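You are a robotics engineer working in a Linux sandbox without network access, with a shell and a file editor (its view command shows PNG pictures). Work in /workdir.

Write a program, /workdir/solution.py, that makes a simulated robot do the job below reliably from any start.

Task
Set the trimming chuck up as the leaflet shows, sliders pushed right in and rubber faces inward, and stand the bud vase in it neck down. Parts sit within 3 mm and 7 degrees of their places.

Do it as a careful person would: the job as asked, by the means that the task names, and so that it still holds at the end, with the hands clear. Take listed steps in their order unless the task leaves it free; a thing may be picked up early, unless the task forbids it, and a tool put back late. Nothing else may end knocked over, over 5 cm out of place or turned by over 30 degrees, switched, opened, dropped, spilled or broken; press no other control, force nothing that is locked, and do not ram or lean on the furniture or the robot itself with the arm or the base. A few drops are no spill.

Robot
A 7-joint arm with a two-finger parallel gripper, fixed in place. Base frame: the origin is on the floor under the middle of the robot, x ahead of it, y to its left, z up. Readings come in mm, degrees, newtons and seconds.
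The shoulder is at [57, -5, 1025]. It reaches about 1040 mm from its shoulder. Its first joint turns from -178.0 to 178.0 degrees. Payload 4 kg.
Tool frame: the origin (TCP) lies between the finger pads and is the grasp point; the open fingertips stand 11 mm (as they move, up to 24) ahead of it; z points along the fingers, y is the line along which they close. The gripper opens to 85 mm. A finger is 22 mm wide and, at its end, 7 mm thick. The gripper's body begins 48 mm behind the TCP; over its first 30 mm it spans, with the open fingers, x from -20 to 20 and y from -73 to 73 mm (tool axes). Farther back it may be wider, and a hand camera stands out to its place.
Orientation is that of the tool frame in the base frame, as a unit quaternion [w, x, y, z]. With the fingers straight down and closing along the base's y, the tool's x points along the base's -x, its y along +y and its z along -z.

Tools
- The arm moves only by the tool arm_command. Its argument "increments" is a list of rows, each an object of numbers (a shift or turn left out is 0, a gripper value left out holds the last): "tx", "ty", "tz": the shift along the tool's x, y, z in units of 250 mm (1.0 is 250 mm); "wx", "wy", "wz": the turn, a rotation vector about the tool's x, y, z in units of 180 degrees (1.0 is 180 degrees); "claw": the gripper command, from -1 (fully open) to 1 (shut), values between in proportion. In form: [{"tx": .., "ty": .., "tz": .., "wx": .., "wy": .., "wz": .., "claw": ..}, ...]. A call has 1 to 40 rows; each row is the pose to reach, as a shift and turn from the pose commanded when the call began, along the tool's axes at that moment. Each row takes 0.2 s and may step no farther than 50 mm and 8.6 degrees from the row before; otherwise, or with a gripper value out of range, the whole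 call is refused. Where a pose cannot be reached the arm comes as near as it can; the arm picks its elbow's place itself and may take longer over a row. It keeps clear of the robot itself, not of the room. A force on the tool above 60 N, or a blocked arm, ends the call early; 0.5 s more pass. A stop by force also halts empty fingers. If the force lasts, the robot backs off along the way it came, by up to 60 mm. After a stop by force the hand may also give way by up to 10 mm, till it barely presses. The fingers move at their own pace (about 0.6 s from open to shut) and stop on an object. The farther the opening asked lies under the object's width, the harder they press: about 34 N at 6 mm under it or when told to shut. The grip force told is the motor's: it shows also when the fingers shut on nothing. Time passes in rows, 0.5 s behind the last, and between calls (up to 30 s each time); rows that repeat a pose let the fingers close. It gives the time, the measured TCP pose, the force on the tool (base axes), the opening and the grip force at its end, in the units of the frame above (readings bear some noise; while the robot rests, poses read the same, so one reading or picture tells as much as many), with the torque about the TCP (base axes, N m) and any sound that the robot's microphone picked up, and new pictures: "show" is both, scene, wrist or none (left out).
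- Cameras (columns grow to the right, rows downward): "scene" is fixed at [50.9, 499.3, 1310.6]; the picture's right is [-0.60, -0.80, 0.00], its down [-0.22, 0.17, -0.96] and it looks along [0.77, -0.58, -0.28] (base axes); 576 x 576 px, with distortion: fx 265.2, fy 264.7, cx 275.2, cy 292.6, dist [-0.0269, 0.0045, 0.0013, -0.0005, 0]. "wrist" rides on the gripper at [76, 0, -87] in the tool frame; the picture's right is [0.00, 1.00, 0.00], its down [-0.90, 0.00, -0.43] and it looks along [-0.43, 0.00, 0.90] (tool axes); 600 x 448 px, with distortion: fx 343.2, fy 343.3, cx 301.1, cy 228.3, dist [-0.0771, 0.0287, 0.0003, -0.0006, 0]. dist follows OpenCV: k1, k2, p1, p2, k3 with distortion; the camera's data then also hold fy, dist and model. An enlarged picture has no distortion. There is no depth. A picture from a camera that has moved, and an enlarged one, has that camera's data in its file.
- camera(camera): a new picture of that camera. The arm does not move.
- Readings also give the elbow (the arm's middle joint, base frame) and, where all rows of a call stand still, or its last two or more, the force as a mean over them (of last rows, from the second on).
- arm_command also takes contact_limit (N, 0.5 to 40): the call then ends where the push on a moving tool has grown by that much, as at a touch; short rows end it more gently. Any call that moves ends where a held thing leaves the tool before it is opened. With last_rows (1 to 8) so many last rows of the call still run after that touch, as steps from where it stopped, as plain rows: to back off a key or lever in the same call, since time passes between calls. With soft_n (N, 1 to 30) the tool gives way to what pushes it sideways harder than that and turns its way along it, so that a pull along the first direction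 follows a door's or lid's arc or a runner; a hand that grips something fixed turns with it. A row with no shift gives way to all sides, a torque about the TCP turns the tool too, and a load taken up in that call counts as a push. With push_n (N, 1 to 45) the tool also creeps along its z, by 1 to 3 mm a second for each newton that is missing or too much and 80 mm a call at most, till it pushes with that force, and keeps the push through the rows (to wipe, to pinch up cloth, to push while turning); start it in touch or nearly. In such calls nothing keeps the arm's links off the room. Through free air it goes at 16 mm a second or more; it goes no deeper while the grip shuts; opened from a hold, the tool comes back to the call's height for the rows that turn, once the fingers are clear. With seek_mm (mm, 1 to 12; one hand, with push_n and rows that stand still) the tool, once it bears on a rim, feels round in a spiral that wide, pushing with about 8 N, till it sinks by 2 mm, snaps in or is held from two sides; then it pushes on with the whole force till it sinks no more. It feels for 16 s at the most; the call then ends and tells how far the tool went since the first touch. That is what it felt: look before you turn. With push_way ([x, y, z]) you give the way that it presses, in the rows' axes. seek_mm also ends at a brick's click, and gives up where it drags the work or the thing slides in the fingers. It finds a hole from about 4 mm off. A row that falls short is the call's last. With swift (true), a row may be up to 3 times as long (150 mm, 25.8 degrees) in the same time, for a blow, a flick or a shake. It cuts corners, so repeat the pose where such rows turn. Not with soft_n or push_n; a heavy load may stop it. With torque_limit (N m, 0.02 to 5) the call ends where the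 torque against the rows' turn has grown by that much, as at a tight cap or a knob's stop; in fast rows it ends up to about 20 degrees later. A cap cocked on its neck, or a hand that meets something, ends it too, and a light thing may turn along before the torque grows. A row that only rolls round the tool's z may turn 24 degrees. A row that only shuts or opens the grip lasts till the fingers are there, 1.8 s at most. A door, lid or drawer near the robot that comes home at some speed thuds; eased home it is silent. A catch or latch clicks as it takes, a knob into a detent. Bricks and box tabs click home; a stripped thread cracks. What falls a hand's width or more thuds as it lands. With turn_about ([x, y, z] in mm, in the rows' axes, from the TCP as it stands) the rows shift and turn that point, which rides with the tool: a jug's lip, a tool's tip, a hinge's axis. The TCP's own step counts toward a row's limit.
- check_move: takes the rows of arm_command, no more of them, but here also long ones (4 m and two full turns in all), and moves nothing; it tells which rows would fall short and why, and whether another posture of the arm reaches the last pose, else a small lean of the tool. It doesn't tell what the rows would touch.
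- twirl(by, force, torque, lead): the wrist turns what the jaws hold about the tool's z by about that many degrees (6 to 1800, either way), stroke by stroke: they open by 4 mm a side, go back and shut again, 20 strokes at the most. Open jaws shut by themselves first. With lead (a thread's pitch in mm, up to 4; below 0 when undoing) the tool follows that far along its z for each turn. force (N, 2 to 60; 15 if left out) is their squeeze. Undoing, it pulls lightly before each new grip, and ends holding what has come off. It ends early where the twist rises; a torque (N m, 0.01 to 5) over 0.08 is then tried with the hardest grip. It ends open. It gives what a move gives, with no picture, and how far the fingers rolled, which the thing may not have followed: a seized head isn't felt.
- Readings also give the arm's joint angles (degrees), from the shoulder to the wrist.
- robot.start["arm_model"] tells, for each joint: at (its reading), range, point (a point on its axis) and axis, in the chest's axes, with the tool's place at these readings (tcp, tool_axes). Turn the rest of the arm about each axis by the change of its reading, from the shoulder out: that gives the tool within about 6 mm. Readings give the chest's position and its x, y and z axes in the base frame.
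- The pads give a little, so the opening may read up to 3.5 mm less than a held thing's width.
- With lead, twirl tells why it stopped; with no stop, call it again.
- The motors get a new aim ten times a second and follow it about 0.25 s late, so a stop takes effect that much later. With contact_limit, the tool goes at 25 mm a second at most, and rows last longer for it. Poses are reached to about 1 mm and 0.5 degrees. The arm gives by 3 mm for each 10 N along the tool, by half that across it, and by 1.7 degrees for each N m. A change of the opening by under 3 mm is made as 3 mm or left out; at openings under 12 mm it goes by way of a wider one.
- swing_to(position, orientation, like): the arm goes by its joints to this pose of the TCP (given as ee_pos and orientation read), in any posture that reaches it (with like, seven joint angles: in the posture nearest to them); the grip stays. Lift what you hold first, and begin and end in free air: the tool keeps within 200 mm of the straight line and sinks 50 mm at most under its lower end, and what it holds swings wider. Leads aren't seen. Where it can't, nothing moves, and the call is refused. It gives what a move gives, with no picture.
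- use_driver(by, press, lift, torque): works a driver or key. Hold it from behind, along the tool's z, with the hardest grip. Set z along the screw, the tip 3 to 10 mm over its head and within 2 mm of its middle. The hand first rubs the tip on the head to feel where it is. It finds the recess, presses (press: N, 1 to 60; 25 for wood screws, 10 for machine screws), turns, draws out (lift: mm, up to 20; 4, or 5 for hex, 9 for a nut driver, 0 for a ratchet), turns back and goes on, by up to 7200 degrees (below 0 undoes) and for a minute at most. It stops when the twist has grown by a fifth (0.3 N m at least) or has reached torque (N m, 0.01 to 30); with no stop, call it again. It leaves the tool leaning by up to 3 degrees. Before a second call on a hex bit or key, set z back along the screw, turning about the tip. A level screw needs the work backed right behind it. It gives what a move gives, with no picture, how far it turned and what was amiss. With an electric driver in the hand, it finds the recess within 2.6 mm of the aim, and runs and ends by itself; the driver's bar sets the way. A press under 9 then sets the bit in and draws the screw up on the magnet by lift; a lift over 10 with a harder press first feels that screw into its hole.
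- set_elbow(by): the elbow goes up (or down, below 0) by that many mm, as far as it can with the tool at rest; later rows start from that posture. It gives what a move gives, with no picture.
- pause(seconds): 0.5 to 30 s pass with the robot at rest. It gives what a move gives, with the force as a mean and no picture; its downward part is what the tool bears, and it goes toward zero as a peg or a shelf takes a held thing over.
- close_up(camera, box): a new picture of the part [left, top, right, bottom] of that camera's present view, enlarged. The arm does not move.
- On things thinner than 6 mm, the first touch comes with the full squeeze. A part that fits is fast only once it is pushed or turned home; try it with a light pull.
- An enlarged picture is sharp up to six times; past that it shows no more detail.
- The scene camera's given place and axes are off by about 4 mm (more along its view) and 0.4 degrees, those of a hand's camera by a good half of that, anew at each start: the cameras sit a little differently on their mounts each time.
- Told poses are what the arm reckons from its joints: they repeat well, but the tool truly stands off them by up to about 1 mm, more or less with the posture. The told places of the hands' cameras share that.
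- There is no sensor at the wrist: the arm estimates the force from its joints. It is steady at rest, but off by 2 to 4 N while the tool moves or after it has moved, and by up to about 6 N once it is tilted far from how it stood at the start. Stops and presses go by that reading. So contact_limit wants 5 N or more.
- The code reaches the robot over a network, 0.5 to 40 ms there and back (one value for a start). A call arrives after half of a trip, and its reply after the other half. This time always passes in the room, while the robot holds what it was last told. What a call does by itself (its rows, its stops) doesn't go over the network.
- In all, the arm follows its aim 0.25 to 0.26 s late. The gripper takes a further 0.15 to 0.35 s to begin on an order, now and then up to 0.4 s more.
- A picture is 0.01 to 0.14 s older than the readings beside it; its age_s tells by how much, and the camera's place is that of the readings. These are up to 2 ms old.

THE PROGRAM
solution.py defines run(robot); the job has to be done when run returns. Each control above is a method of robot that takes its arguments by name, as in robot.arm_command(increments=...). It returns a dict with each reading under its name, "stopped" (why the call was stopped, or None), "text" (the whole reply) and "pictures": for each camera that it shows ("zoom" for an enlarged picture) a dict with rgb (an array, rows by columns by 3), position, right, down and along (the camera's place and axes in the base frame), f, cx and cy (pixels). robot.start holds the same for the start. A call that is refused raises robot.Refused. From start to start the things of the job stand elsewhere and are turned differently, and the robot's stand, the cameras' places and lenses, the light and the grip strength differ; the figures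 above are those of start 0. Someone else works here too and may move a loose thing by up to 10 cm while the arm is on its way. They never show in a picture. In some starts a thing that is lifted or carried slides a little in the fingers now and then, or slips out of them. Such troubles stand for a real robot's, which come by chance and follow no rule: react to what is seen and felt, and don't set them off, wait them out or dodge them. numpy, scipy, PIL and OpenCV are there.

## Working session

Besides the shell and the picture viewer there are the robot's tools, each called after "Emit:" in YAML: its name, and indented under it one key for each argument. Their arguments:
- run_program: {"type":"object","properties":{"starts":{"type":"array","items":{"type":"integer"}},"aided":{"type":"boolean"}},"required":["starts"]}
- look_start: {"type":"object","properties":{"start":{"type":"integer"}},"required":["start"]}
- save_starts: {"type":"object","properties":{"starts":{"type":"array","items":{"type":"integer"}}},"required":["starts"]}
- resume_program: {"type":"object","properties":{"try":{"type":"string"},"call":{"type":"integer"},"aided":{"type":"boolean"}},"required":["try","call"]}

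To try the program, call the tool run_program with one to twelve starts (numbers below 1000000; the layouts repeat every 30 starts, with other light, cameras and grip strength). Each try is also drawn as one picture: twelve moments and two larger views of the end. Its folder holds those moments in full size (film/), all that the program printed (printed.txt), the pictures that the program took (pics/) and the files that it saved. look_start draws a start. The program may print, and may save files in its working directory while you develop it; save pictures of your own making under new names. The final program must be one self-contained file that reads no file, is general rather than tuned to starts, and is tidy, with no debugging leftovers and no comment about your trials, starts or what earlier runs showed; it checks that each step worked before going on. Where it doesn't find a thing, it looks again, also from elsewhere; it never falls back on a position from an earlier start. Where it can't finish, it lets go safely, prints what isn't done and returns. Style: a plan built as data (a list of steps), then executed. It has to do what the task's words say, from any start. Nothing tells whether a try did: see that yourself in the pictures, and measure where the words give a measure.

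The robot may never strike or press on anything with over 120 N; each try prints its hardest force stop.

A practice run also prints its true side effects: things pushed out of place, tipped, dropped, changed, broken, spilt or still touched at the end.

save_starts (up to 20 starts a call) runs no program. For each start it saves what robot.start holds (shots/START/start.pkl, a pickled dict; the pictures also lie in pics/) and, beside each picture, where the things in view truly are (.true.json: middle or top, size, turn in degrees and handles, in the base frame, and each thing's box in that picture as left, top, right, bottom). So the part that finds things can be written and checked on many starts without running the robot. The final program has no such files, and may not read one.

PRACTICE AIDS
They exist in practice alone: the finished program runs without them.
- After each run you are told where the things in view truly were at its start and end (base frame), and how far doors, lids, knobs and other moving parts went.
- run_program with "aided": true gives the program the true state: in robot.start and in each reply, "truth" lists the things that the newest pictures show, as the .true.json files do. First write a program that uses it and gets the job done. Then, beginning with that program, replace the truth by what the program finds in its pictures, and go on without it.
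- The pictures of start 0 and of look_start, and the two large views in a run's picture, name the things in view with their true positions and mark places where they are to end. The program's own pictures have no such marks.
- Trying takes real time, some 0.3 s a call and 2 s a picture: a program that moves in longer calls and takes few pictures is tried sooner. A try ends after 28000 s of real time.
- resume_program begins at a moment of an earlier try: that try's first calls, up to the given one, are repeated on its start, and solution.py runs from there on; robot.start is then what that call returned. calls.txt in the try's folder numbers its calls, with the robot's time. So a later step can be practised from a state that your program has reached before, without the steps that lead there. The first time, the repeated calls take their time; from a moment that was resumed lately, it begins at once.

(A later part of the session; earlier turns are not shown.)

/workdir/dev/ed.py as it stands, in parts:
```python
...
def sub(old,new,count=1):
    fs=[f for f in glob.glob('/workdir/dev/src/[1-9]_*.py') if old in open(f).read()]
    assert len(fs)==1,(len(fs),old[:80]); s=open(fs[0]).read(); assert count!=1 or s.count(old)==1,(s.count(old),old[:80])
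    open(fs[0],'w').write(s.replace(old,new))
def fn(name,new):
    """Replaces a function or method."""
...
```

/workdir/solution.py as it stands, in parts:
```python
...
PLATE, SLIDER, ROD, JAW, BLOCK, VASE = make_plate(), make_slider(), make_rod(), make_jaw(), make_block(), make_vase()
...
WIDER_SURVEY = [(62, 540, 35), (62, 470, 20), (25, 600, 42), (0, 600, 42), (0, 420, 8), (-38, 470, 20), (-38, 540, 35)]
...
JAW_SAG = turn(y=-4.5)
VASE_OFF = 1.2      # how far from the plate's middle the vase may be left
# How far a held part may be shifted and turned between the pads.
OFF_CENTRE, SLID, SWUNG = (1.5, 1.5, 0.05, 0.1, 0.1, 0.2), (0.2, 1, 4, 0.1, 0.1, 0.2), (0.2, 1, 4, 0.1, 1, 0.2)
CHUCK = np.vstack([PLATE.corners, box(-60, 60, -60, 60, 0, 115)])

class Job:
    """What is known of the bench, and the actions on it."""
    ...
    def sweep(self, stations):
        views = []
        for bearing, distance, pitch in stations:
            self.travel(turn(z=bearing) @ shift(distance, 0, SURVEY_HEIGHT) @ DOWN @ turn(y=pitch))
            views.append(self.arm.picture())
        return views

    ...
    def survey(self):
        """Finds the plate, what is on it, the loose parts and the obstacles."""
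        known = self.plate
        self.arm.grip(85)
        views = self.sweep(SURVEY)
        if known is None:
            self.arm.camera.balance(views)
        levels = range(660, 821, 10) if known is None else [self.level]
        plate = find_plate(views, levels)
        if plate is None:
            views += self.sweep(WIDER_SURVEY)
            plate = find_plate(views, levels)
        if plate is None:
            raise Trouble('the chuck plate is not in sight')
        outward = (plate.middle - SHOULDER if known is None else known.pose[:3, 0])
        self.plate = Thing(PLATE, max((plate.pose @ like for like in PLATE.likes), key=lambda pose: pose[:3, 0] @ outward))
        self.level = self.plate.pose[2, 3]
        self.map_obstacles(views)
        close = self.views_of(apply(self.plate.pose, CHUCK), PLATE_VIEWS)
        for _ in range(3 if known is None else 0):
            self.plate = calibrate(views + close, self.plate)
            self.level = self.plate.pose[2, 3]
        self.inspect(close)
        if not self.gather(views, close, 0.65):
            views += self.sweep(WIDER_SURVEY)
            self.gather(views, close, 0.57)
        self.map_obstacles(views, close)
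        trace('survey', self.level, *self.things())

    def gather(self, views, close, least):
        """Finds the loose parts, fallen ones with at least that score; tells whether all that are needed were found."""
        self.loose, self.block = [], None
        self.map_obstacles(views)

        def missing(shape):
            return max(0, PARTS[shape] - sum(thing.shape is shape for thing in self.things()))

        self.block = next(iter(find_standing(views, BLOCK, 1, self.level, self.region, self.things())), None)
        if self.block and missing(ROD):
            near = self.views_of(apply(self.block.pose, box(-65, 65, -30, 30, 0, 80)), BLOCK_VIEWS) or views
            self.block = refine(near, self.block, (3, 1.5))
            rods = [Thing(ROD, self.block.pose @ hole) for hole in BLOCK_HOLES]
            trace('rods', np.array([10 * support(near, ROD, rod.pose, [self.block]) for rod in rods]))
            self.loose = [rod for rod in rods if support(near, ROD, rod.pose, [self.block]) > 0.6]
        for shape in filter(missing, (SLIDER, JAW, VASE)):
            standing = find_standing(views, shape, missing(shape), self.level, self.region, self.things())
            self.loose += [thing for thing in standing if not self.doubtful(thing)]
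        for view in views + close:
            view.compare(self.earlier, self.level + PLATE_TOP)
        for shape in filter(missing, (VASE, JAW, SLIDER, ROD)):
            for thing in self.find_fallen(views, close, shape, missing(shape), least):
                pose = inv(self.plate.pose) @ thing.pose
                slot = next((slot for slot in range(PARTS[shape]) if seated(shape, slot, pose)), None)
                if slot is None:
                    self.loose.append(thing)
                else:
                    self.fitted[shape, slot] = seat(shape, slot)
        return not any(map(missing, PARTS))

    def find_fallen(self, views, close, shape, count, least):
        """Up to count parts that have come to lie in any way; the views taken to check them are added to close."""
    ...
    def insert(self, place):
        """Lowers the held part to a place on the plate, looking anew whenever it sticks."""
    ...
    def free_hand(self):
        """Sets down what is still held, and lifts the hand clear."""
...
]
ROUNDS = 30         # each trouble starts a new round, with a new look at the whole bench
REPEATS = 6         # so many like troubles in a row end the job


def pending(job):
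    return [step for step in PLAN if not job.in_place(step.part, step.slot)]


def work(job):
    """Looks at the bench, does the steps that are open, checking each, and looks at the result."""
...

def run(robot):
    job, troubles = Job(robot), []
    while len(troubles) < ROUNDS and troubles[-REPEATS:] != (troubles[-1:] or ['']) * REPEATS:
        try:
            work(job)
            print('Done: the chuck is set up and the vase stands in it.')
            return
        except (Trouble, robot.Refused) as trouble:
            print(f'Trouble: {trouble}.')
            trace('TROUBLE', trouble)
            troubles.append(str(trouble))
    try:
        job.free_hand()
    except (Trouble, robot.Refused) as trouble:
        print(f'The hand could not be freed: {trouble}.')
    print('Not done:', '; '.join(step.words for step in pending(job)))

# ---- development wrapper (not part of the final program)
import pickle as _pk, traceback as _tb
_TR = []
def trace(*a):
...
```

```bash
cd /workdir; for r in 168 170 171 172 173 174 175; do echo == $r; awk '/STEP stand the vase/{buf=""} {buf=buf"\n"$0} END{print buf}' runs/042_start$r/trace.txt | grep -v "inspect [^v]" | sed -n '/lowered/,$p' | cut -c1-150; done; grep -v "fallen\|inspect" runs/042_start171/trace.txt | sed -n '/STEP stand the vase/,$p' | cut -c1-150 | head -80
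```

```text
== 168
382 lowered True [0.8 0.5 0.4]
385 plate 0.78 [0.5 -0.1 -0.0] 0.02
385 confirm 0 0.89 [0.1 0.5 0.2] [-0.1 -0.5 0.0] vase-true[1.0 0.2 -0.2] t0/0
388 look 0.85 vase-true[0.9 0.1 -0.1] t0/0
391 gripped 55.60 [-0.0 -0.0 -0.1]
396 plate 0.70 [-0.5 -0.2 -0.2] 0.01
396 confirm 0 0.85 [-0.5 -0.1 -0.0] [-0.1 -0.2 0.0] vase-true[0.8 0.2 -0.5] t0/0
399 look 0.85 vase-true[1.1 0.3 -0.5] t0/0
402 gripped 55.60 [-0.4 -0.2 0.4]
407 plate 0.71 [0.3 0.3 0.1] -0.00
407 confirm 0 0.85 [-0.3 -0.2 -0.0] [-0.1 -0.3 -0.0] vase-true[0.3 0.5 -0.4] t0/0
416 inspect vase 0 0.91 [-0.3 -0.3 0.5] [0.0 -0.1 -0.0]
== 170
404 lowered True [0.7 -0.5 -0.0]
407 plate 0.82 [0.2 0.2 -0.2] 0.01
407 confirm 0 0.88 [0.2 -0.1 0.2] [-0.2 -0.4 0.0] vase-true[0.0 -0.0 -0.1] t0/0
408 plate 0.82 [0.1 0.0 0.3] -0.00
408 confirm 0 0.89 [0.2 -0.1 0.3] [-0.2 -0.4 -0.0] vase-true[0.1 -0.0 0.3] t0/0
418 inspect vase 0 0.91 [0.2 0.1 0.2] [0.1 -0.2 -0.0]
== 171
638 lowered True [-0.0 -0.2 1.0]
641 plate 0.68 [0.3 0.4 0.8] 0.05
641 confirm 0 0.82 [-0.6 -0.1 0.7] [-0.0 0.1 0.0] vase-true[-0.5 1.5 1.2] t0/0
644 look 0.83 vase-true[-0.4 0.7 0.9] t0/0
647 gripped 54.40 [0.1 -0.3 -0.3]
652 plate 0.74 [0.3 -0.3 -0.4] -0.01
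652 confirm 0 0.82 [0.0 0.2 0.3] [-0.1 0.3 0.0] vase-true[-0.2 0.9 0.4] t0/0
653 plate 0.73 [-0.0 -0.0 0.1] 0.03
653 confirm 0 0.82 [-0.0 0.2 0.3] [-0.2 0.3 -0.0] vase-true[-0.2 0.9 0.5] t0/0
662 inspect vase 0 0.79 [1.1 -0.1 1.3] [-0.4 -0.9 -0.0]
== 172
344 lowered True [0.0 0.3 -1.1]
347 plate 0.89 [-0.7 0.5 -0.3] -0.28
347 confirm 0 0.98 [0.2 -0.5 -0.6] [-0.2 0.2 0.0] vase-true[0.0 -0.8 -1.3] t0/0
351 look 0.97 vase-true[0.5 -0.7 -1.2] t0/0
354 gripped 55.90 [-0.1 -0.2 0.4]
359 plate 0.81 [0.5 -0.2 0.0] -0.10
359 confirm 0 0.98 [0.1 -0.4 -0.8] [-0.1 0.2 -0.0] vase-true[1.4 -1.1 -1.4] t0/0
363 look 0.97 vase-true[1.0 -1.1 -1.4] t0/0
366 gripped 55.50 [0.1 0.4 -0.1]
371 plate 0.84 [-0.8 0.4 -0.6] 0.11
371 confirm 0 0.99 [0.2 -0.8 -0.9] [-0.1 0.2 0.0] vase-true[-0.1 -0.7 -2.2] t0/0
383 inspect vase 0 0.86 [0.6 -0.3 1.3] [0.1 0.0 0.0]
== 173
779 lowered True [0.2 -0.3 -0.6]
782 plate 0.85 [0.0 0.2 0.2] -0.01
782 confirm 0 0.96 [-0.7 -1.1 -0.1] [-0.5 0.4 -0.0] vase-true[-0.9 -1.1 -0.1] t1/0
785 look 0.98 vase-true[-1.0 -1.3 -0.1] t1/0
788 gripped 55.70 [-0.4 -0.0 0.4]
793 plate 0.90 [0.1 -0.1 -0.1] 0.00
793 confirm 0 0.98 [-0.3 -0.6 -0.4] [-0.5 0.3 -0.0] vase-true[0.0 -0.6 -0.4] t1/0
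796 look 0.98 vase-true[-0.0 -0.4 -0.4] t1/0
799 gripped 55.20 [-0.1 0.4 0.2]
804 plate 0.89 [-0.3 0.1 -0.1] -0.03
804 confirm 0 0.98 [-0.2 -0.1 -0.5] [-0.4 0.3 0.0] vase-true[-0.7 -1.2 -0.7] t1/0
813 inspect vase 0 0.92 [0.0 -0.3 0.1] [-0.2 -0.3 0.0]
== 174
250 lowered True [0.3 -0.0 0.3]
253 plate 0.72 [0.3 -0.2 -0.5] -0.05
253 confirm 0 0.89 [0.9 1.7 -0.2] [-0.2 0.3 -0.0] vase-true[-1.4 -1.7 -1.7] t0/0
256 look 0.88 vase-true[-1.9 -1.8 -1.7] t0/0
259 gripped 55.40 [0.0 0.2 0.7]
264 plate 0.74 [-0.2 -0.4 0.8] 0.04
264 confirm 0 0.90 [-0.6 -0.4 0.2] [-0.3 0.1 -0.0] vase-true[-0.9 -1.6 -0.5] t0/0
267 look 0.89 vase-true[-0.6 -1.4 -0.5] t0/0
270 gripped 56.10 [0.0 0.8 0.1]
275 plate 0.69 [0.4 0.2 -0.3] -0.03
275 confirm 0 0.90 [-0.6 -0.3 -0.1] [-0.2 0.2 0.0] vase-true[-0.5 -1.4 -1.1] t0/0
284 inspect vase 0 0.89 [-0.7 -0.8 1.1] [0.0 0.1 0.0]
== 175
400 lowered True [0.8 0.1 0.4]
403 plate 0.71 [0.1 -0.1 0.1] 0.01
403 confirm 0 0.81 [1.1 -0.6 -0.1] [-0.2 -0.5 0.0] vase-true[1.0 0.4 -0.8] t1/0
406 look 0.87 vase-true[1.3 0.4 -0.7] t1/0
409 gripped 54.90 [0.4 -0.4 -0.1]
414 plate 0.76 [-0.1 -0.2 0.1] 0.01
414 confirm 0 0.87 [0.3 0.0 -0.3] [-0.0 -0.1 0.0] vase-true[0.9 -0.2 -0.8] t0/0
415 plate 0.76 [0.0 0.2 0.2] 0.00
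415 confirm 0 0.87 [0.4 -0.0 -0.2] [-0.1 -0.3 -0.0] vase-true[1.1 0.1 -0.6] t0/0
424 inspect vase 0 0.91 [0.4 -0.3 -0.2] [-0.3 -0.0 -0.0]
283 STEP stand the vase neck down between the jaws
283 choose [731.7 -65.2 792.3] cost 0.00 0.30 width 56 lean 0.00 None
286 look 0.97 vase-true[-1.5 -0.4 -1.3] t0/0
289 gripped 54.40 [0.1 -0.2 -0.1]
290 ref 0.60 [0.9 -1.1 0.0] 0.01 vase-true[-1.5 -1.8 -1.3] t0/1
293 dropped at row 5 [659.9 128.6 918.5]
293 TROUBLE practice drop 1 of a vase
322 closer 3 0.73 vase-true[-0.2 -1.5 2.8] t90/78
329 closer 3 0.75 vase-true[-0.1 1.3 1.8] t90/78
336 closer 3 0.55 vase-true[203.4 -97.6 2.3] t90/78
343 closer 3 0.75 vase-true[-1.4 -0.6 -0.7] t78/78
350 closer 3 0.58 vase-true[52.3 185.4 -0.0] t90/78
356 closer 3 0.45 vase-true[-108.3 -299.3 22.5] t0/78
363 closer 3 0.46 vase-true[-101.9 -278.6 29.0] t0/78
370 closer 3 0.23 vase-true[-56.2 187.6 -54.0] t17/78
370 survey 739.42 plate-true[-1.0 -0.1 -0.1] t0/0 block-true[-0.6 0.5 -0.6] t0/0 jaw-true[-0.2 0.2 0.8] t4/4 jaw-true[-1.2 -1.1 0.5] t5/6 jaw-true[-0.
370 STEP stand the vase neck down between the jaws
370 choose [743.9 79.3 766.8] cost 2.40 6.19 width 25 lean 90.00 [490.0 -170.0 767.4]
373 look 0.75 vase-true[-1.4 -1.7 1.7] t90/78
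376 gripped 29.60 [-0.0 -0.4 0.1]
376 TROUBLE the fingers missed the vase
403 closer 2 0.51 vase-true[177.6 -112.2 14.2] t61/78
410 closer 3 0.73 vase-true[-1.6 0.3 2.3] t90/78
417 closer 3 0.74 vase-true[0.2 2.3 0.8] t90/78
424 closer 3 0.59 vase-true[67.9 198.8 25.7] t0/78
430 closer 3 0.47 vase-true[-109.1 -297.0 29.9] t0/78
436 closer 3 0.42 vase-true[-102.3 -289.6 15.2] t16/78
443 closer 3 0.25 vase-true[-63.8 189.7 -9.8] t12/78
443 survey 739.43 plate-true[0.2 -1.3 -0.1] t0/0 block-true[-0.5 0.3 -0.6] t0/0 jaw-true[0.5 -1.2 -0.0] t5/4 jaw-true[0.5 -1.3 0.4] t5/6 jaw-true[0.7 
443 STEP stand the vase neck down between the jaws
443 choose [744.2 80.3 765.8] cost 3.08 7.32 width 25 lean 105.00 [490.0 -170.0 767.4]
446 look 0.68 vase-true[-0.7 0.4 0.8] t90/78
449 gripped 23.10 [0.0 -0.1 0.7]
452 dropped at row 8 [695.1 -17.9 884.2]
452 TROUBLE practice drop 2 of a vase
480 closer 3 0.77 vase-true[-0.5 -0.2 1.0] t90/90
486 closer 3 0.81 vase-true[-1.2 -0.4 1.0] t90/90
486 survey 739.43 plate-true[-0.9 -0.7 -0.1] t0/0 block-true[-0.5 0.6 -0.6] t0/0 jaw-true[-0.7 -0.7 0.5] t5/4 jaw-true[-0.0 -0.6 1.3] t5/6 jaw-true[-1
486 STEP stand the vase neck down between the jaws
486 choose [657.8 43.6 769.0] cost 1.55 6.23 width 56 lean 90.00 [490.0 -170.0 767.4]
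489 look 0.92 vase-true[0.4 -1.1 0.5] t90/90
492 gripped 54.40 [-0.5 -0.4 0.1]
495 dropped at row 0 [649.0 35.6 859.9]
495 TROUBLE practice drop 3 of a vase
524 closer 3 0.80 vase-true[0.3 0.2 -0.0] t90/90
524 survey 739.43 plate-true[-1.0 -0.7 -0.1] t0/0 block-true[-0.3 0.4 -0.6] t0/0 jaw-true[-0.8 -0.7 0.2] t5/4 jaw-true[-0.6 -0.5 0.4] t5/6 jaw-true[-1
524 STEP stand the vase neck down between the jaws
524 choose [655.3 53.2 768.0] cost 2.48 6.07 width 56 lean 90.00 [490.0 -170.0 767.4]
528 look 0.82 vase-true[-1.9 1.0 -0.3] t90/90
531 gripped 54.40 [-0.1 -0.1 0.3]
536 choose [490.0 -170.0 767.4] cost 1.60 2.23 width 56 lean 45.00 None
540 look 0.92 vase-true[0.4 1.3 -0.6] t90/90
543 gripped 55.80 [-0.2 0.3 -0.4]
544 ref 0.82 [-0.3 -0.3 -0.1] -0.09 vase-true[0.8 0.9 -0.7] t90/90
547 dropped at row 8 [600.7 96.9 855.9]
547 TROUBLE practice drop 4 of a vase
576 closer 3 0.85 vase-true[0.3 -0.2 -1.0] t90/90
576 survey 739.43 plate-true[-1.3 0.2 -0.1] t0/0 block-true[-0.2 0.9 -0.6] t0/0 jaw-true[-0.6 0.3 0.7] t4/4 jaw-true[-1.7 -0.7 0.5] t5/6 jaw-true[-1.7
576 STEP stand the vase neck down between the jaws
576 choose [597.3 96.8 793.0] cost 2.58 6.23 width 25 lean 90.00 [490.0 -170.0 767.4]
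580 look 0.83 vase-true[1.2 1.9 -0.4] t90/90
583 gripped 23.50 [-0.4 0.4 0.6]
588 choose [490.0 -170.0 767.4] cost 3.18 1.05 width 56 lean 30.00 None
591 look 0.25 vase-true[14.1 -26.7 -0.5] t90/90
591 TROUBLE the vase does not lie as it was seen
624 closer 3 0.83 vase-true[-1.4 0.2 -1.7] t90/90
624 survey 739.43 plate-true[-1.1 -0.6 -0.1] t0/0 block-true[-1.3 1.0 -0.6] t0/0 jaw-true[-0.7 -0.2 0.1] t4/4 jaw-true[-1.2 -0.7 0.9] t5/6 jaw-true[-1
624 STEP stand the vase neck down between the jaws
624 choose [473.6 -139.8 766.3] cost 3.27 1.05 width 56 lean 30.00 None
628 look 0.90 vase-true[-1.7 -0.5 -1.9] t90/90
631 gripped 54.70 [-0.5 0.1 -0.1]
632 ref 0.88 [-0.2 -1.3 0.0] 0.03 vase-true[-1.3 -0.2 -1.7] t90/90
635 plate 0.85 [0.5 1.3 0.3] -0.21
636 hold 0.78 [-0.1 0.8 -0.4] 0.01 vase-true[-0.4 1.6 1.0] t0/0
638 lowered True [-0.0 -0.2 1.0]
641 plate 0.68 [0.3 0.4 0.8] 0.05
641 confirm 0 0.82 [-0.6 -0.1 0.7] [-0.0 0.1 0.0] vase-true[-0.5 1.5 1.2] t0/0
644 look 0.83 vase-true[-0.4 0.7 0.9] t0/0
647 gripped 54.40 [0.1 -0.3 -0.3]
652 plate 0.74 [0.3 -0.3 -0.4] -0.01
```

```bash
cd /workdir; cat dev/ed.py; cat dev/build.py; cat dev/src/1_frames.py dev/src/7_arm.py
```

```text
import glob
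def sub(old,new,count=1):
    fs=[f for f in glob.glob('/workdir/dev/src/[1-9]_*.py') if old in open(f).read()]
    assert len(fs)==1,(len(fs),old[:80]); s=open(fs[0]).read(); assert count!=1 or s.count(old)==1,(s.count(old),old[:80])
    open(fs[0],'w').write(s.replace(old,new))
def fn(name,new):
    """Replaces a function or method."""
    import re
    hit=[]
    for f in glob.glob('/workdir/dev/src/[1-9]_*.py'):
        s=open(f).read()
        for m in re.finditer(r'^( *)def %s\('%name,s,re.M): hit.append((f,s,m))
    assert len(hit)==1,(name,len(hit)); f,s,m=hit[0]; ind=len(m[1])
    lines=s[m.start():].split('\n'); n=1
    while n<len(lines) and (not lines[n].strip() or len(lines[n])-len(lines[n].lstrip())>ind): n+=1
    while not lines[n-1].strip(): n-=1
    rest='\n'.join(lines[n:])
    open(f,'w').write(s[:m.start()]+(new.strip('\n')+'\n'+rest if new else rest.lstrip('\n')))
import glob,sys,os
D=os.path.dirname(os.path.abspath(__file__))
def source(): return ''.join(open(f).read() for f in sorted(glob.glob(D+'/src/[1-9]_*.py'))).rstrip()+'\n'
if __name__=='__main__':
    s=source()
    if 'final' not in sys.argv:
        s+=open(D+'/log.py').read()
        if sys.argv[1:2]==['random']: s+='CHANCE, MOST = %s, %s\n'%('dict(%s)'%sys.argv[2],sys.argv[3])+open(D+'/drop2.py').read()+''.join(a+'\n' for a in sys.argv[4:])
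        elif len(sys.argv)>1: s+='DROPS = %r\n'%{(a.split(':')[0],int(a.split(':')[1])):float(a.split(':')[2]) for a in sys.argv[1:]}+open(D+'/drop.py').read()
    else: s=''.join(l for l in s.splitlines(True) if not l.strip().startswith('trace('))
    open(D+'/../solution.py','w').write(s); print(len(s.split('\n')),'lines')
"""Sets up the trimming chuck (sliders, rods, jaws) and stands the bud vase in it, neck down.

Lengths are in mm and angles in degrees. A pose is a 4 x 4 matrix, in the base frame unless said.
The wrist camera finds the parts by fitting their shapes to its pictures; PLAN, at the end of the
file, lists the steps.
"""
from dataclasses import dataclass
from functools import cached_property, lru_cache
from itertools import permutations, product
from typing import Callable, NamedTuple

import cv2
import numpy as np
from numpy.linalg import inv, norm
from scipy import ndimage
from scipy.spatial import ConvexHull
from scipy.spatial.transform import Rotation


class Trouble(Exception):
    """A step did not go as it should."""


# ---------------------------------------------------------------------------------------- poses

def frame(rotation=np.eye(3), origin=(0, 0, 0)):
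    pose = np.eye(4)
    pose[:3, :3], pose[:3, 3] = rotation, origin
    return pose


def shift(x=0.0, y=0.0, z=0.0):
    return frame(origin=(x, y, z))


def spin(vector):
    return frame(cv2.Rodrigues(np.radians(np.asarray(vector, float)))[0])


def turn(x=0.0, y=0.0, z=0.0):
    return spin((x, y, z))


def twist(six):
    return shift(*six[:3]) @ spin(six[3:6])


def rotvec(pose):
    return Rotation.from_matrix(pose[:3, :3]).as_rotvec(degrees=True)


def apply(pose, points):
    return np.asarray(points, float) @ pose[:3, :3].T + pose[:3, 3]


def wrap(angle):
    return (angle + 180) % 360 - 180


def heading(vector):
    return np.degrees(np.arctan2(vector[1], vector[0]))


def apart(a, b):
    """The distance and the angle between two poses."""
    return norm(a[:3, 3] - b[:3, 3]), norm(rotvec(inv(a) @ b))


# ------------------------------------------------------------------------------------------ arm

class Arm:
    """The robot's controls in terms of poses. aim is the commanded pose, pose the measured one."""

    def __init__(self, robot):
        self.robot = robot
        self.note(robot.start)
        self.aim = self.pose
        self.camera = Camera(inv(self.pose) @ picture_pose(robot.start['pictures']['wrist']))

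    def note(self, reply):
        w, x, y, z = reply['orientation']
        self.pose = frame(Rotation.from_quat([x, y, z, w]).as_matrix(), reply['ee_pos'])
        self.gap, self.joints = reply['finger_gap'], reply['joint angles']
        return reply

    def send(self, poses, **options):
        steps = [inv(self.aim) @ pose for pose in poses]
        rows = [dict(zip(('tx', 'ty', 'tz', 'wx', 'wy', 'wz'), np.r_[s[:3, 3] / 250, rotvec(s) / 180].tolist()))
                for s in steps]
        reply = self.note(self.robot.arm_command(increments=rows, **options))
        stop = reply['stopped'] or ('a pose is out of reach' if 'out of reach' in reply['text'] else None)
        if stop and 'as much as was asked' not in stop:
            self.aim = self.pose
            raise Trouble(stop)
        return stop

    def follow(self, poses):
        """Runs through the poses in free air."""
        poses = [row for a, b in zip([self.aim] + poses, poses) for row in between(a, b, 45, 8)]
        for first in range(0, len(poses), 40):
            part = poses[first:first + 40]
            self.send(part)
            slip, twisted = self.pose[:3, 3] - part[-1][:3, 3], rotvec(inv(part[-1]) @ self.pose)
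            self.aim = shift(*slip * (1 if norm(slip) > 2 else 0.25)) @ part[-1] @ spin(twisted * (1 if norm(twisted) > 1.5 else 0.1))

    def go(self, pose):
        self.follow(between(self.aim, pose) + [pose])

    def feel(self, way, force):
        """Shifts the hand till it meets that much force; tells whether it did."""
        start, way = self.aim, np.asarray(way, float)
        count = int(norm(way) / 40) + 1
        touched = self.send([shift(*way * (k + 1) / count) @ start for k in range(count)], contact_limit=force)
        share = np.clip((self.pose[:3, 3] - start[:3, 3]) @ way / (way @ way), 0, 1) if touched else 1
        self.aim = shift(*way * share) @ start
        return bool(touched)

    def wipe(self, way, force):
        """Shifts the hand slowly while it presses down with that force."""
        count = int(norm(way) / 4) + 1
        self.send([shift(*way * (k + 1) / count) @ self.aim for k in range(count)],
                  push_n=force, push_way=(-self.aim[2, :3]).tolist())
        self.aim = self.pose

    def swing(self, pose, posture):
        x, y, z, w = Rotation.from_matrix(pose[:3, :3]).as_quat().tolist()
        self.note(self.robot.swing_to(position=pose[:3, 3].tolist(), orientation=[w, x, y, z], like=posture))
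        self.aim = pose

    def keep_elbow_up(self, in_the_open):
        """The elbow drifts sideways as the hand turns; with the upper arm upright only a swing mends that."""
        _, lift, swivel, *rest = self.joints
        if abs(swivel) > 25 and abs(lift) < 15 and in_the_open:
            self.swing(self.aim, [float(heading(wrist_of(self.aim))), lift, 0, *rest])
        elif abs(swivel) > 25:
            self.note(self.robot.set_elbow(by=200))

    def grip(self, gap):
        self.note(self.robot.arm_command(increments=[{'claw': float(np.clip(1 - gap / 42.5, -1, 1))}]))

    def picture(self):
        return View(self.robot.camera(camera='wrist')['pictures']['wrist'], self.pose, self.gap, self.camera)

    def close_up(self, points):
        """An enlarged picture of the part of the view that holds these points."""
        lens = self.robot.start['pictures']['wrist']
        size = np.array(lens['rgb'].shape[1::-1], float)
        seen = apply(inv(self.pose @ self.camera.mount @ self.camera.offset), points)
        pixels = seen[:, :2] / np.maximum(seen[:, 2:], 1.0) * lens['f'] + (lens['cx'], lens['cy'])
        low, high = np.clip([pixels.min(0), pixels.max(0)], 0, size)
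        half = size / 2 * np.clip(((high - low + 12) / size).max(), 1 / 6, 0.98)
        middle = np.clip((low + high) / 2, half, size - half)
        reply = self.robot.close_up(camera='wrist', box=np.r_[middle - half, middle + half].round().astype(int).tolist())
        return View(reply['pictures']['zoom'], self.pose, self.gap, self.camera)
```

```bash
cd /workdir; cp -r dev/src dev/src_bak_042; python3 - <<'E'
import sys; sys.path.insert(0,'dev')
from ed import *
sub("""VASE_OFF = 1.2      # how far from the plate's middle the vase may be left
""","""VASE_OFF = 1.2      # how far from the plate's middle the vase may be left
# The least score for a fallen part; the vase has few edges, so that other things mimic it more easily.
CREDIBLE = {SLIDER: 0.57, ROD: 0.57, JAW: 0.57, VASE: 0.68}
""")
sub("""        if not self.gather(views, close, 0.65):
            views += self.sweep(WIDER_SURVEY)
            self.gather(views, close, 0.57)
""","""        if not self.gather(views, close, 0.65):
            views += self.sweep(WIDER_SURVEY)
            self.gather(views, close)
""")
sub("def gather(self, views, close, least):","def gather(self, views, close, least=0.0):")
sub("self.find_fallen(views, close, shape, missing(shape), least):","self.find_fallen(views, close, shape, missing(shape), max(least, CREDIBLE[shape])):")
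sub("""ROUNDS = 30         # each trouble starts a new round, with a new look at the whole bench
REPEATS = 6         # so many like troubles in a row end the job
""","""ROUNDS = 30         # each trouble starts a new round, with a new look at the whole bench
TRIES = 9           # so many troubles at one step end the job
# A fit that breaks down on a poor picture counts as a trouble too.
SETBACKS = (Trouble, ValueError, LookupError, StopIteration, cv2.error)
""")
fn('run','''
def run(robot):
    job, stuck_at = Job(robot), []
    for _ in range(ROUNDS):
        try:
            work(job)
            print('Done: the chuck is set up and the vase stands in it.')
            return
        except (*SETBACKS, robot.Refused) as trouble:
            print(f'Trouble: {trouble}.')
            trace('TROUBLE', type(trouble).__name__, trouble)
        stuck_at.append(pending(job)[:1])
        if stuck_at.count(stuck_at[-1]) == TRIES:
            break
    try:
        job.free_hand()
    except (*SETBACKS, robot.Refused) as trouble:
        print(f'The hand could not be freed: {trouble}.')
    print('Not done:', '; '.join(step.words for step in pending(job)) or 'the last check')
''')
E
python3 dev/build.py final; awk 'length>125{print FILENAME": "FNR": "length}' solution.py | wc -l; python3 -m pyflakes solution.py 2>&1 | head; sed -n 60,560p solution.py
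```

```text
1808 lines
11
python3.13: No module named pyflakes
def heading(vector):
    return np.degrees(np.arctan2(vector[1], vector[0]))


def apart(a, b):
    """The distance and the angle between two poses."""
    return norm(a[:3, 3] - b[:3, 3]), norm(rotvec(inv(a) @ b))


# --------------------------------------------------------------------------------------- shapes

def box(x0, x1, y0, y1, z0, z1):
    return np.array(list(product((x0, x1), (y0, y1), (z0, z1))), float)


def rectangle(a, b, x=0.0):
    return [(x + a, b), (x - a, b), (x - a, -b), (x + a, -b)]


def arc(radius, angles):
    return [(radius * np.cos(a), radius * np.sin(a)) for a in np.radians(angles)]


def prism(corners, z0, z1):
    return np.array([(x, y, z) for x, y in corners for z in (z0, z1)], float)


def chain(corners, z, trim=0.0):
    """The edges from corner to corner at one height, each shortened at both ends."""
    points = np.array([(x, y, z) for x, y in corners], float)
    ways = [(b - a) / norm(b - a) for a, b in zip(points, points[1:])]
    return [(a + trim * way, b - trim * way) for a, b, way in zip(points, points[1:], ways)]


def ring(corners, z, trim=0.0):
    return chain(corners + corners[:1], z, trim)


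def posts(corners, z0, z1):
    return [((x, y, z0), (x, y, z1)) for x, y in corners]


def half_spaces(corners):
    return np.unique(ConvexHull(corners).equations.round(6), axis=0)


def yaws(count):
    return [turn(z=360 * k / count) for k in range(count)]


class Shape:
    """A rigid thing: convex pieces with their colours, and the edges that a picture shows of it.

    likes: turns after which it looks the same; rests: turns in which it can lie on a flat top;
    holds: (closing direction about z, width there, point between the pads, bites beyond it).
    """

    def __init__(self, name, pieces, edges, solids=None, likes=None, rests=(), holds=(), spacing=1.5):
        self.name, self.pieces, self.holds = name, pieces, holds
        self.solids = [half_spaces(s) for s in solids or [corners for corners, _ in pieces]]
        self.corners = np.vstack([corners for corners, _ in pieces])
        self.middle = (self.corners.min(0) + self.corners.max(0)) / 2
        self.radius = norm(self.corners - self.middle, axis=1).max()
        self.colour = pieces[0][1]
        self.likes = [shift(*self.middle) @ like @ shift(*-self.middle) for like in likes or [np.eye(4)]]
        self.rests = [self.laid(rest) for rest in [np.eye(4), *rests]]
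        points, tangents = [], []
        for a, b in np.array(edges, float):
            count = max(1, round(norm(b - a) / spacing))
            points += [a + (b - a) * (0.08 + 0.84 * (k + 0.5) / count) for k in range(count)]
            tangents += [(b - a) / norm(b - a)] * count
        self.points, self.tangents = np.array(points), np.array(tangents)

    def laid(self, rotation):
        """The pose with this turn in which the thing lies on the plane z = 0, over the origin."""
        pose = rotation @ shift(*-self.middle)
        return shift(z=-apply(pose, self.corners)[:, 2].min()) @ pose

    def outline(self, eye):
        """Points on the edges that may show from eye, and the edges' directions there."""
        return self.points, self.tangents


class Round(Shape):
    """A thing turned about z, given by convex sections of (radius, height) and the rims that show as edges."""

    def __init__(self, name, sections, rims, colour, **rest):
        bodies = [np.array([(x, y, z) for r, z in section for x, y in arc(r, np.arange(0, 360, 15))]) for section in sections]
        edges = [edge for r, z in rims for edge in ring(arc(r, np.arange(0, 360, 6)), z)]
        super().__init__(name, [(body, colour) for body in bodies], edges, [body * (0.96, 0.96, 1) for body in bodies], **rest)
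        radii, heights = np.array([point for section in sections for point in section], float).T
        self.heights = np.arange(0.5, heights[-1] - 0.5, 0.05)
        self.radii = ndimage.gaussian_filter1d(np.interp(self.heights, heights, radii), 16, mode='nearest')

    def outline(self, eye):
        slope = np.gradient(self.radii, self.heights)
        cosine = (self.radii - slope * (self.heights - eye[2])) / max(norm(eye[:2]), 1e-6)
        seen = abs(cosine) < 1
        points, tangents = [self.points], [self.tangents]
        for side in (1, -1):
            angle = np.radians(heading(eye)) + side * np.arccos(cosine[seen])
            outward = np.c_[np.cos(angle), np.sin(angle)]
            rim = np.c_[outward * self.radii[seen, None], self.heights[seen]]
            spaced = np.flatnonzero(np.diff(np.cumsum(norm(np.diff(rim, axis=0), axis=1)) // 2))
            along = np.cross(np.c_[outward, -slope[seen]], rim - eye)[spaced]
            points.append(rim[spaced])
            tangents.append(along / norm(along, axis=1, keepdims=True))
        return np.vstack(points), np.vstack(tangents)


PLATE_RADIUS, PLATE_TOP, HUB_TOP, SLOT_FLOOR = 115.0, 25.25, 27.0, 12.2
SLOT_MOUTH, SLOT_HOME = 98.0, 56.0            # a slider's distance from the plate's middle
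ROD_FOOT, JAW_FOOT, JAW_HOLE = 28.2, 82.2, 8.0
BLOCK_HOLES = [shift(x, 0, 6) for x in (-36, 0, 36)]


def make_plate():
    hub = arc(40 / np.cos(np.pi / 6), np.arange(30, 390, 60))
    rim = arc(114.45, np.linspace(9, 111, 35))
    edges, solids = ring(hub, HUB_TOP), [prism(hub, 0, HUB_TOP)]
    slot = chain(rim, PLATE_TOP) + chain(arc(114.7, np.linspace(-7, 7, 6)), 12.5)
    walls = [prism(rim[::3] + [rim[-1], (113, 15.8), (9.1, 15.8), (-42.8, 105.8)], 0, 25)]
    for side in (1, -1):
        for x0, y0, x1, y1, z in ((40, 11.1, 73, 11.1, 26.5), (40, 18.6, 78, 18.6, 26.8), (78, 15.1, 78, 18.6, 26.8),
                                  (78, 15.8, 113, 15.8, 25), (78, 15.8, 113, 15.8, 12.8)):
            slot += chain([(x0, side * y0), (x1, side * y1)], z)
        walls.append(box(40, 73, side * 11.1, side * 18.6, 22, 26.6))
    for third in yaws(3):
        edges += [apply(third, edge) for edge in slot]
        solids += [apply(third, wall) for wall in walls]
    pieces = [prism(arc(PLATE_RADIUS, np.arange(0, 360, 10)), 0, PLATE_TOP), prism(hub, 0, HUB_TOP)]
    pieces += [apply(third, box(40, 78, -18.6, 18.6, 0, HUB_TOP)) for third in yaws(3)]
    return Shape('plate', [(piece, 'grey') for piece in pieces], edges, solids, likes=yaws(3), spacing=3.0)


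def make_slider():
    edges = (ring(rectangle(15.2, 9.2), 36, 1.5) + ring(rectangle(16, 15), 5, 3) + ring(rectangle(16, 15), 0, 3)
             + ring(rectangle(6.9, 6.9), 36) + ring(rectangle(5.3, 5.3), 34.5) + posts(rectangle(15.6, 9.6), 7, 34))
    foot = box(-16, 16, -15, 15, 0, 5)
    solids = [foot, box(-15.4, 15.4, -9.4, 9.4, 0, 33.5)]
    for side in (1, -1):
        solids += [box(side * 6.3, side * 15.4, -9.4, 9.4, 0, 36), box(-15.4, 15.4, side * 6.3, side * 9.4, 0, 36)]
    return Shape('slider', [(box(-16, 16, -10, 10, 0, 36), 'blue'), (foot, 'blue')], edges, solids, likes=yaws(2),
                 rests=[turn(y=90), turn(x=99.2), turn(x=180)],
                 holds=[(0, 20, (0, 0, 26), (7, 3, -1)), (90, 32, (0, 0, 26), (7, 3, -1))])


def make_rod():
    edges = posts(rectangle(5, 5), 2, 68)
    for half, z in ((4, 0), (5, 1), (5, 69), (4, 70)):
        edges += ring(rectangle(half, half), z)
    solid = np.vstack([box(-5, 5, -5, 5, 1, 69), box(-4, 4, -4, 4, 0, 70)])
    return Shape('rod', [(box(-5, 5, -5, 5, 0, 70), 'steel')], edges, [solid],
                 likes=[yaw @ end for end in (np.eye(4), turn(x=180)) for yaw in yaws(4)], rests=[turn(y=90)],
                 holds=[(0, 10, (0, 0, height), (10, 6, 2, -0.5, -3.5, -7.5)) for height in (56, 40, 72)])


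def make_jaw():
    body, face = rectangle(16.75, 11, 2.25), [(-19, 10.5), (-19, -10.5)]
    rubber = np.vstack([box(-19, -14.5, -10.5, 10.5, 0, 20), [(-14.5, 10.5, 28), (-14.5, -10.5, 28)]])
    edges = (ring(rectangle(16.3, 10.55, 2.25), 27.65) + ring(body, 0) + posts(body, 1, 27)
             + ring(rectangle(6.9, 6.9, JAW_HOLE), 0) + posts(face, 0, 20) + chain(face, 0) + chain(face, 20))
    edges += [((x, y, z), (-14.5, y, top)) for (x, y), (z, top) in product(face, ((0, 0), (20, 28)))]
    pieces = [(prism(body, 0, 28), 'orange'), (rubber, 'dark')]
    return Shape('jaw', pieces, edges, [prism(body, 0, 27.5), rubber],
                 rests=[turn(x=90), turn(x=-90), turn(x=180), turn(y=90), turn(y=-90)],
                 holds=[(0, 22, (3, 0, 14), (7, 3, -1)), (90, 38, (0, 0, 14), (7, 3, -1))])


def make_block():
    edges = ring(rectangle(57.5, 23), 24, 4) + ring(rectangle(57.5, 23), 0, 4)
    for hole in BLOCK_HOLES:
        edges += ring(rectangle(6.7, 6.7, hole[0, 3]), 24)
    return Shape('block', [(box(-57.5, 57.5, -23, 23, 0, 24), 'wood')], edges, likes=yaws(2), spacing=2.5)


def make_vase():
    lip, neck = [(13, 0), (14.5, 1.5), (14.5, 3), (12, 8)], [(12, 8), (11.5, 24)]
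    belly = [(11.5, 24), (13.5, 30), (24, 47), (28, 55), (28, 97.5), (27.1, 100), (25.3, 103), (23.3, 106)]
    return Round('vase', [lip, neck, belly], [(10.8, 0), belly[-1]], 'pale', likes=yaws(24), rests=[turn(y=90), turn(x=180)],
                 holds=[(0, 56, (0, 0, 93), (6, 3)), (0, 56, (0, 0, 76), (12,)), (0, 25, (0, 0, 17), (12, 7))])


PLATE, SLIDER, ROD, JAW, BLOCK, VASE = make_plate(), make_slider(), make_rod(), make_jaw(), make_block(), make_vase()
JAW_SOCKET = Shape('jaw', JAW.pieces, ring(rectangle(6.9, 6.9, JAW_HOLE), 0))
SLIDER_HEAD = Shape('slider', [(box(-16, 16, -10, 10, 14, 36), 'blue')], ring(rectangle(16, 10), 36))    # over the slot


def seat(shape, slot):
    """Where a part belongs, in the plate's frame."""
    along = {SLIDER: shift(SLOT_HOME, 0, SLOT_FLOOR), ROD: shift(SLOT_HOME, 0, ROD_FOOT),
             JAW: shift(SLOT_HOME - JAW_HOLE, 0, JAW_FOOT), VASE: shift(z=HUB_TOP)}
    return turn(z=120 * slot) @ along[shape]


def seated(shape, slot, pose):
    """Whether a part at this pose in the plate's frame is in its place, as closely as pictures tell."""
    goal = seat(shape, slot)
    return (norm(apply(pose, shape.middle) - apply(goal, shape.middle)) < (2.2 if shape is SLIDER else 4)
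            and min(apart(pose @ like, goal)[1] for like in shape.likes) < 10)


def fingertip(gap):
    """How far the fingertips stand ahead of the TCP."""
    return min(24.0, 11 + 57.15 * (np.sqrt(1 - (gap / 114.3 - 0.096) ** 2) - 0.76))


def finger_boxes(gap):
    """Pads, backings and knuckles, in the tool frame."""
    tip, half = fingertip(gap), gap / 2
    return [box(-x, x, side * (half + y0), side * (half + y1), tip - z0, tip - z1) for side in (1, -1)
            for x, y0, y1, z0, z1 in ((11, 0, 7.5, 38, 0), (8, 7, 14, 38, 6), (15, 1, 31, 56, 33))]


def palm_boxes(gap):
    """Links, body, camera and wrist, in the tool frame."""
    wide = 54 + gap / 4
    return [box(-20, 20, -wide, wide, -100, -48), box(-45, 45, -48, 48, -330, -98), box(-52, -27, -20, 20, -120, -76),
            box(35, 102, -26, 26, -129, -76), box(35, 81, -50, 50, -167, -135)]


@dataclass(eq=False)
class Thing:
    shape: Shape
    pose: np.ndarray

    @property
    def middle(self):
        return apply(self.pose, self.shape.middle)

    @property
    def summit(self):
        """The point of its surface over its middle."""
        planes = half_spaces(apply(self.pose, self.shape.corners))
        planes = planes[planes[:, 2] > 0.01]
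        return self.middle + (0, 0, (-(planes[:, :3] @ self.middle + planes[:, 3]) / planes[:, 2]).min())

    @property
    def upright(self):
        return self.pose[2, 2] > 0.97


# --------------------------------------------------------------------------------------- vision

TABLE_COLOUR = np.array([135, 175, 135], np.float32)


def picture_pose(picture):
    axes = np.column_stack([picture['right'], picture['down'], picture['along']])
    return frame(Rotation.from_matrix(axes).as_matrix(), picture['position'])


def hidden(eye, points, solids):
    """Which points lie behind one of the convex solids, as seen from eye."""
    result = np.zeros(len(points), bool)
    for planes in solids:
        start, rate = planes[:, :3] @ eye + planes[:, 3] + 0.25, (points - eye) @ planes[:, :3].T
        crossing = -start / np.where(rate == 0, 1e-12, rate)
        enters, leaves = np.where(rate < 0, crossing, 0).max(1), np.where(rate >= 0, crossing, 1).min(1)
        result |= np.maximum(enters, 0) < np.minimum(leaves, 1)
    return result


def fill(image, pixels, value):
    """Paints the convex hull of some points."""
    cv2.fillConvexPoly(image, cv2.convexHull(np.clip(pixels * 16, -1e5, 1e5).round().astype(np.int32)), value, shift=4)


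def disc(radius):
    return cv2.getStructuringElement(cv2.MORPH_ELLIPSE, (2 * round(radius) + 1,) * 2)


class Camera:
    """What is known of the wrist camera: its told mount, the error of that, and its colour cast."""

    def __init__(self, mount):
        self.mount, self.offset, self.gain = mount, np.eye(4), np.ones(3, np.float32)

    def balance(self, views):
        """Takes the green table top as the measure of colour and brightness."""
        pixels = np.vstack([view.rgb[::4, ::4].reshape(-1, 3) for view in views])
        hue, saturation, value = cv2.cvtColor(pixels[None], cv2.COLOR_RGB2HSV)[0].T
        green = pixels[(hue > 70) & (hue < 170) & (saturation > 0.1) & (value > 60)]
        if len(green) < 500:
            raise Trouble('the table is not in sight')
        self.gain = TABLE_COLOUR / np.median(green, axis=0)


class View:
    """One wrist picture, freed of distortion, with the hand's pose and opening at that time."""

    def __init__(self, picture, tool, gap, camera):
        self.focal = np.array([picture['f'], picture.get('fy', picture['f'])], float)
        self.centre = np.array([picture['cx'], picture['cy']], float)
        rgb = np.ascontiguousarray(picture['rgb'])
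        if 'dist' in picture:
            lens = np.vstack([np.c_[np.diag(self.focal), self.centre], (0, 0, 1)])
            rgb = cv2.undistort(rgb, lens, np.array(picture['dist'], float))
        self.rgb = cv2.GaussianBlur(rgb.astype(np.float32), (0, 0), 0.7)
        self.size = np.array(rgb.shape[1::-1])
        self.told, self.tool, self.gap, self.camera = picture_pose(picture), tool, gap, camera

    @property
    def pose(self):
        return self.told @ self.camera.offset

    def project(self, points):
        """The pixels of points, and how many mm a pixel spans there."""
        pose = self.pose
        seen = (points - pose[:3, 3]) @ pose[:3, :3]
        depth = np.maximum(seen[:, 2], 1.0)
        return seen[:, :2] / depth[:, None] * self.focal + self.centre, depth / self.focal[0]

    def shows(self, points):
        """Which of the points lie within the picture."""
        pixels, _ = self.project(points)
        return ((pixels > 4) & (pixels < self.size - 5)).all(1)

    def onto(self, plane):
        """The homography from a plane, given by two axes and its origin, to the picture."""
        return np.vstack([np.c_[np.diag(self.focal), self.centre], (0, 0, 1)]) @ (inv(self.pose) @ plane)[:3]

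    def compare(self, earlier, height):
        """Steel has no colour of its own: marks what differs from an earlier view from here, if there is one."""
        other = next((view for view in earlier if np.less(apart(view.pose, self.pose), (25, 3)).all()), None)
        if other is not None:
            plane = shift(z=height)[:, (0, 1, 3)]
            before = cv2.warpPerspective(other.rgb, self.onto(plane) @ inv(other.onto(plane)), tuple(self.size),
                                         borderMode=cv2.BORDER_REPLICATE)
            before *= np.median(((self.rgb + 1) / (before + 1))[self.open], axis=0)
            beyond = np.maximum(cv2.erode(before, disc(1)) - self.rgb, self.rgb - cv2.dilate(before, disc(1)))
            changed = ((beyond - 0.08 * before) * self.camera.gain).max(2) > 5
            self.masks['steel'] = changed & ~(self.masks['blue'] | self.masks['orange'] | self.masks['wood'])

    @cached_property
    def masks(self):
        rgb = cv2.GaussianBlur(self.rgb, (0, 0), 0.7) * self.camera.gain
        hue, saturation, value = cv2.split(cv2.cvtColor(rgb, cv2.COLOR_RGB2HSV))
        red, green, blue = cv2.split(rgb)
        glare = self.rgb[..., 0] > 245      # red is cut off there, which makes things look greener
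        table = (green - np.maximum(red, blue) > 0.115 * green) & (saturation < 0.6) & (value > 40)
        return {'green': table,
                'blue': (hue > 195) & (hue < 245) & (saturation > np.where(value > 150, 0.24, 0.45)) & (value > 35),
                'orange': (hue > 8) & (hue < np.where(glare & (saturation > 0.6), 55, 39)) & (saturation > 0.42) & (value > 60),
                'wood': (hue > 39) & (hue < np.where(glare, 90, 68)) & (saturation > 0.22) & (saturation < 0.66) & (value > 70),
                'pale': (hue > 52) & (hue < 115) & (saturation > 0.06) & (saturation < 0.36) & (value > 60) & ~table,
                'dark': value < 62}

    @cached_property
    def hand(self):
        return [half_spaces(corners) for corners in finger_boxes(self.gap) + palm_boxes(self.gap)[:1]]

    @cached_property
    def open(self):
        """The pixels that the hand leaves free."""
        free = np.ones(self.rgb.shape[:2], np.uint8)
        for corners in finger_boxes(self.gap) + palm_boxes(self.gap)[:1]:
            fill(free, self.project(apply(self.tool, corners))[0], 0)
        return cv2.erode(free, disc(3)) > 0

    def cover(self, things):
        """The pixels that these things take up."""
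        image = np.zeros(self.rgb.shape[:2], np.uint8)
        for thing in things:
            for corners, _ in thing.shape.pieces:
                fill(image, self.project(apply(thing.pose, corners))[0], 1)
        return image

    def visible(self, shape, pose, others):
        """The edge points of a shape that this picture can show, and the edges' directions there."""
        eye = self.pose[:3, 3]
        points, tangents = shape.outline(apply(inv(pose), eye))
        keep = np.flatnonzero(self.shows(apply(pose, points)))
        for place, solids in [(pose, shape.solids), (self.tool, self.hand)] + [(o.pose, o.shape.solids) for o in others]:
            into = inv(place)
            keep = keep[~hidden(apply(into, eye), apply(into @ pose, points[keep]), solids)]
        return points[keep], tangents[keep]

    def straight_edges(self):
        """The longest straight edges in the picture, each as the two rays through its ends."""
        found = cv2.createLineSegmentDetector().detect(self.rgb.mean(2).clip(0, 255).astype(np.uint8))[0]
        ends = np.zeros((0, 2, 2)) if found is None else found.reshape(-1, 2, 2)
        ends = ends[np.argsort(-norm(ends[:, 1] - ends[:, 0], axis=1))[:30]]
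        return np.dstack([(ends - self.centre) / self.focal, np.ones((len(ends), 2))]) @ self.pose[:3, :3].T

    def edges_near(self, points, tangents, reach):
        """For each point the best edge within reach mm: its pixel, its normal and its strength."""
        pixels, scale = self.project(points)
        along = self.project(points + 0.5 * tangents)[0] - pixels
        along /= np.maximum(norm(along, axis=1, keepdims=True), 1e-9)
        normal = along[:, ::-1] * (1, -1)
        span = int(np.clip(round(reach / np.median(scale)), 2, 30))
        steps = np.arange(-span - 1, span + 1.01, 0.5)
        profile = 0
        for side in range(-2, 3):
            line = ((pixels + side * along)[:, None] + normal[:, None] * steps[:, None]).astype(np.float32)
            profile = profile + cv2.remap(self.rgb, line, None, cv2.INTER_CUBIC, borderMode=cv2.BORDER_REPLICATE) / 5
        slope, steps = norm(profile[:, 2:] - profile[:, :-2], axis=2), steps[1:-1]
        peak = (slope[:, 1:-1] >= slope[:, :-2]) & (slope[:, 1:-1] > slope[:, 2:])
        merit = peak * np.minimum(slope[:, 1:-1], 30) * np.exp(-0.5 * (steps[1:-1] / span) ** 2)
        best = merit.argmax(1) + 1
        before, top, after = (slope[np.arange(len(best)), best + k] for k in (-1, 0, 1))
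        offset = steps[best] + np.clip(0.25 * (before - after) / np.minimum(before - 2 * top + after, -1e-6), -0.5, 0.5)
        return pixels + normal * offset[:, None], normal, top * (merit.max(1) > 0)


def sightings(views, shape, pose, others):
    """At how many of a shape's visible edge points the pictures do show an edge, and how many there are."""
    hits, count = 0, 0
    for view in views:
        points, tangents = view.visible(shape, pose, others)
        if len(points):
            points = apply(pose, points)
            found, _, strength = view.edges_near(points, tangents @ pose[:3, :3].T, 0.8)
            pixels, scale = view.project(points)
            hits += (np.clip((strength - 2) / 5, 0, 1) * (norm(found - pixels, axis=1) < np.maximum(1, 0.6 / scale))).sum()
            count += len(points)
    return hits, count


def support(views, shape, pose, others=()):
    """The share of a shape's visible outline that the pictures bear out."""
    hits, count = sightings(views, shape, pose, others)
    return hits / max(count, 15)


def align(views, shape, placed, spread, reaches, others=()):
    """Finds the numbers x for which the shape at placed(x, view's index) best meets the edges seen.

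    spread tells how far from zero each number is likely to be; reaches are the search widths, in mm.
    """
    spread = np.asarray(spread, float)
    x = np.zeros(len(spread))
    for reach in reaches:
        matches = []
        for k, view in enumerate(views):
            pose = placed(x, k)
            points, tangents = view.visible(shape, pose, others)
            if len(points):
                found, normal, strength = view.edges_near(apply(pose, points), tangents @ pose[:3, :3].T, reach)
                scale, sure = view.project(apply(pose, points))[1], strength > 4
                weight = scale / np.maximum(0.5, scale)
                matches.append((k, points[sure], found[sure], (normal * weight[:, None])[sure], weight[sure], scale[sure]))
        if not matches:
            break

        def misses(x):
            return np.concatenate([((views[k].project(apply(placed(x, k), points))[0] - found) * normal).sum(1)
                                   for k, points, found, normal, _, _ in matches])

        tolerance = np.concatenate([weight * np.maximum(0.5, reach / 4 / scale) for *_, weight, scale in matches])
        for _ in range(2):
            miss = misses(x)
            slopes = np.column_stack([(misses(x + nudge) - miss) / 1e-3 for nudge in 1e-3 * np.eye(len(x))])
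            step = np.zeros(len(x))
            for _ in range(4):
                trust = 1 / (1 + ((miss + slopes @ step) / tolerance) ** 2)
                step = -np.linalg.solve(slopes.T @ (slopes * trust[:, None]) + np.diag(spread ** -2.0),
                                        slopes.T @ (trust * miss) + x / spread ** 2)
            x = x + step
    return x


ON_TOP = (20, 20, 0.01, 0.01, 0.01, 20)        # the spread of a thing that stands on a known level
ANYHOW = (20,) * 6


def refine(views, thing, reaches, others=(), spread=ON_TOP, pivot=None):
    """The thing as fitted to the edges seen; it may shift along and turn about the pivot's axes."""
    pivot = shift(*thing.middle) if pivot is None else pivot
    rest = inv(pivot) @ thing.pose
    x = align(views, thing.shape, lambda x, _: pivot @ twist(x) @ rest, spread, reaches, others)
    return Thing(thing.shape, pivot @ twist(x) @ rest)


def overlap(views, thing, ignored=None):
    """How well the thing's silhouette agrees with the patches of its colours, from 0 to 1."""
    shared, joint = 0, 0
    pieces = [(apply(thing.pose, corners), colour) for corners, colour in thing.shape.pieces]
    for k, view in enumerate(views):
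        eye = view.pose[:3, 3]
        drawn = [(*view.project(corners), colour) for corners, colour in
                 sorted(pieces, key=lambda piece: -norm(piece[0].mean(0) - eye))]
        pixels, band = np.vstack([pixels for pixels, _, _ in drawn]), max(2.0, 5 / drawn[0][1][0])
        low = np.clip(pixels.min(0) - band, 0, view.size).astype(int)
        high = np.clip(pixels.max(0) + band + 1, 0, view.size).astype(int)
        if (high - low).min() < 4:
            continue
        window = np.s_[low[1]:high[1], low[0]:high[0]]
        labels = np.zeros((high - low)[::-1], np.uint8)
        for pixels, _, colour in drawn:
            fill(labels, pixels - low, 1 if colour == thing.shape.colour else 2)
        free = view.open[window] if ignored is None else view.open[window] & ~ignored[k][window]
        own = view.masks[thing.shape.colour][window]
        near = cv2.dilate(labels, np.ones((2 * int(band) + 1,) * 2, np.uint8)) > 0
        shared += np.count_nonzero(free & np.where(labels == 1, own, (labels == 2) & view.masks['dark'][window]))
        joint += np.count_nonzero(free & ((labels > 0) | (own & near)))
    return shared / max(joint, 200)


# -------------------------------------------------------------------------------------- finding
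```

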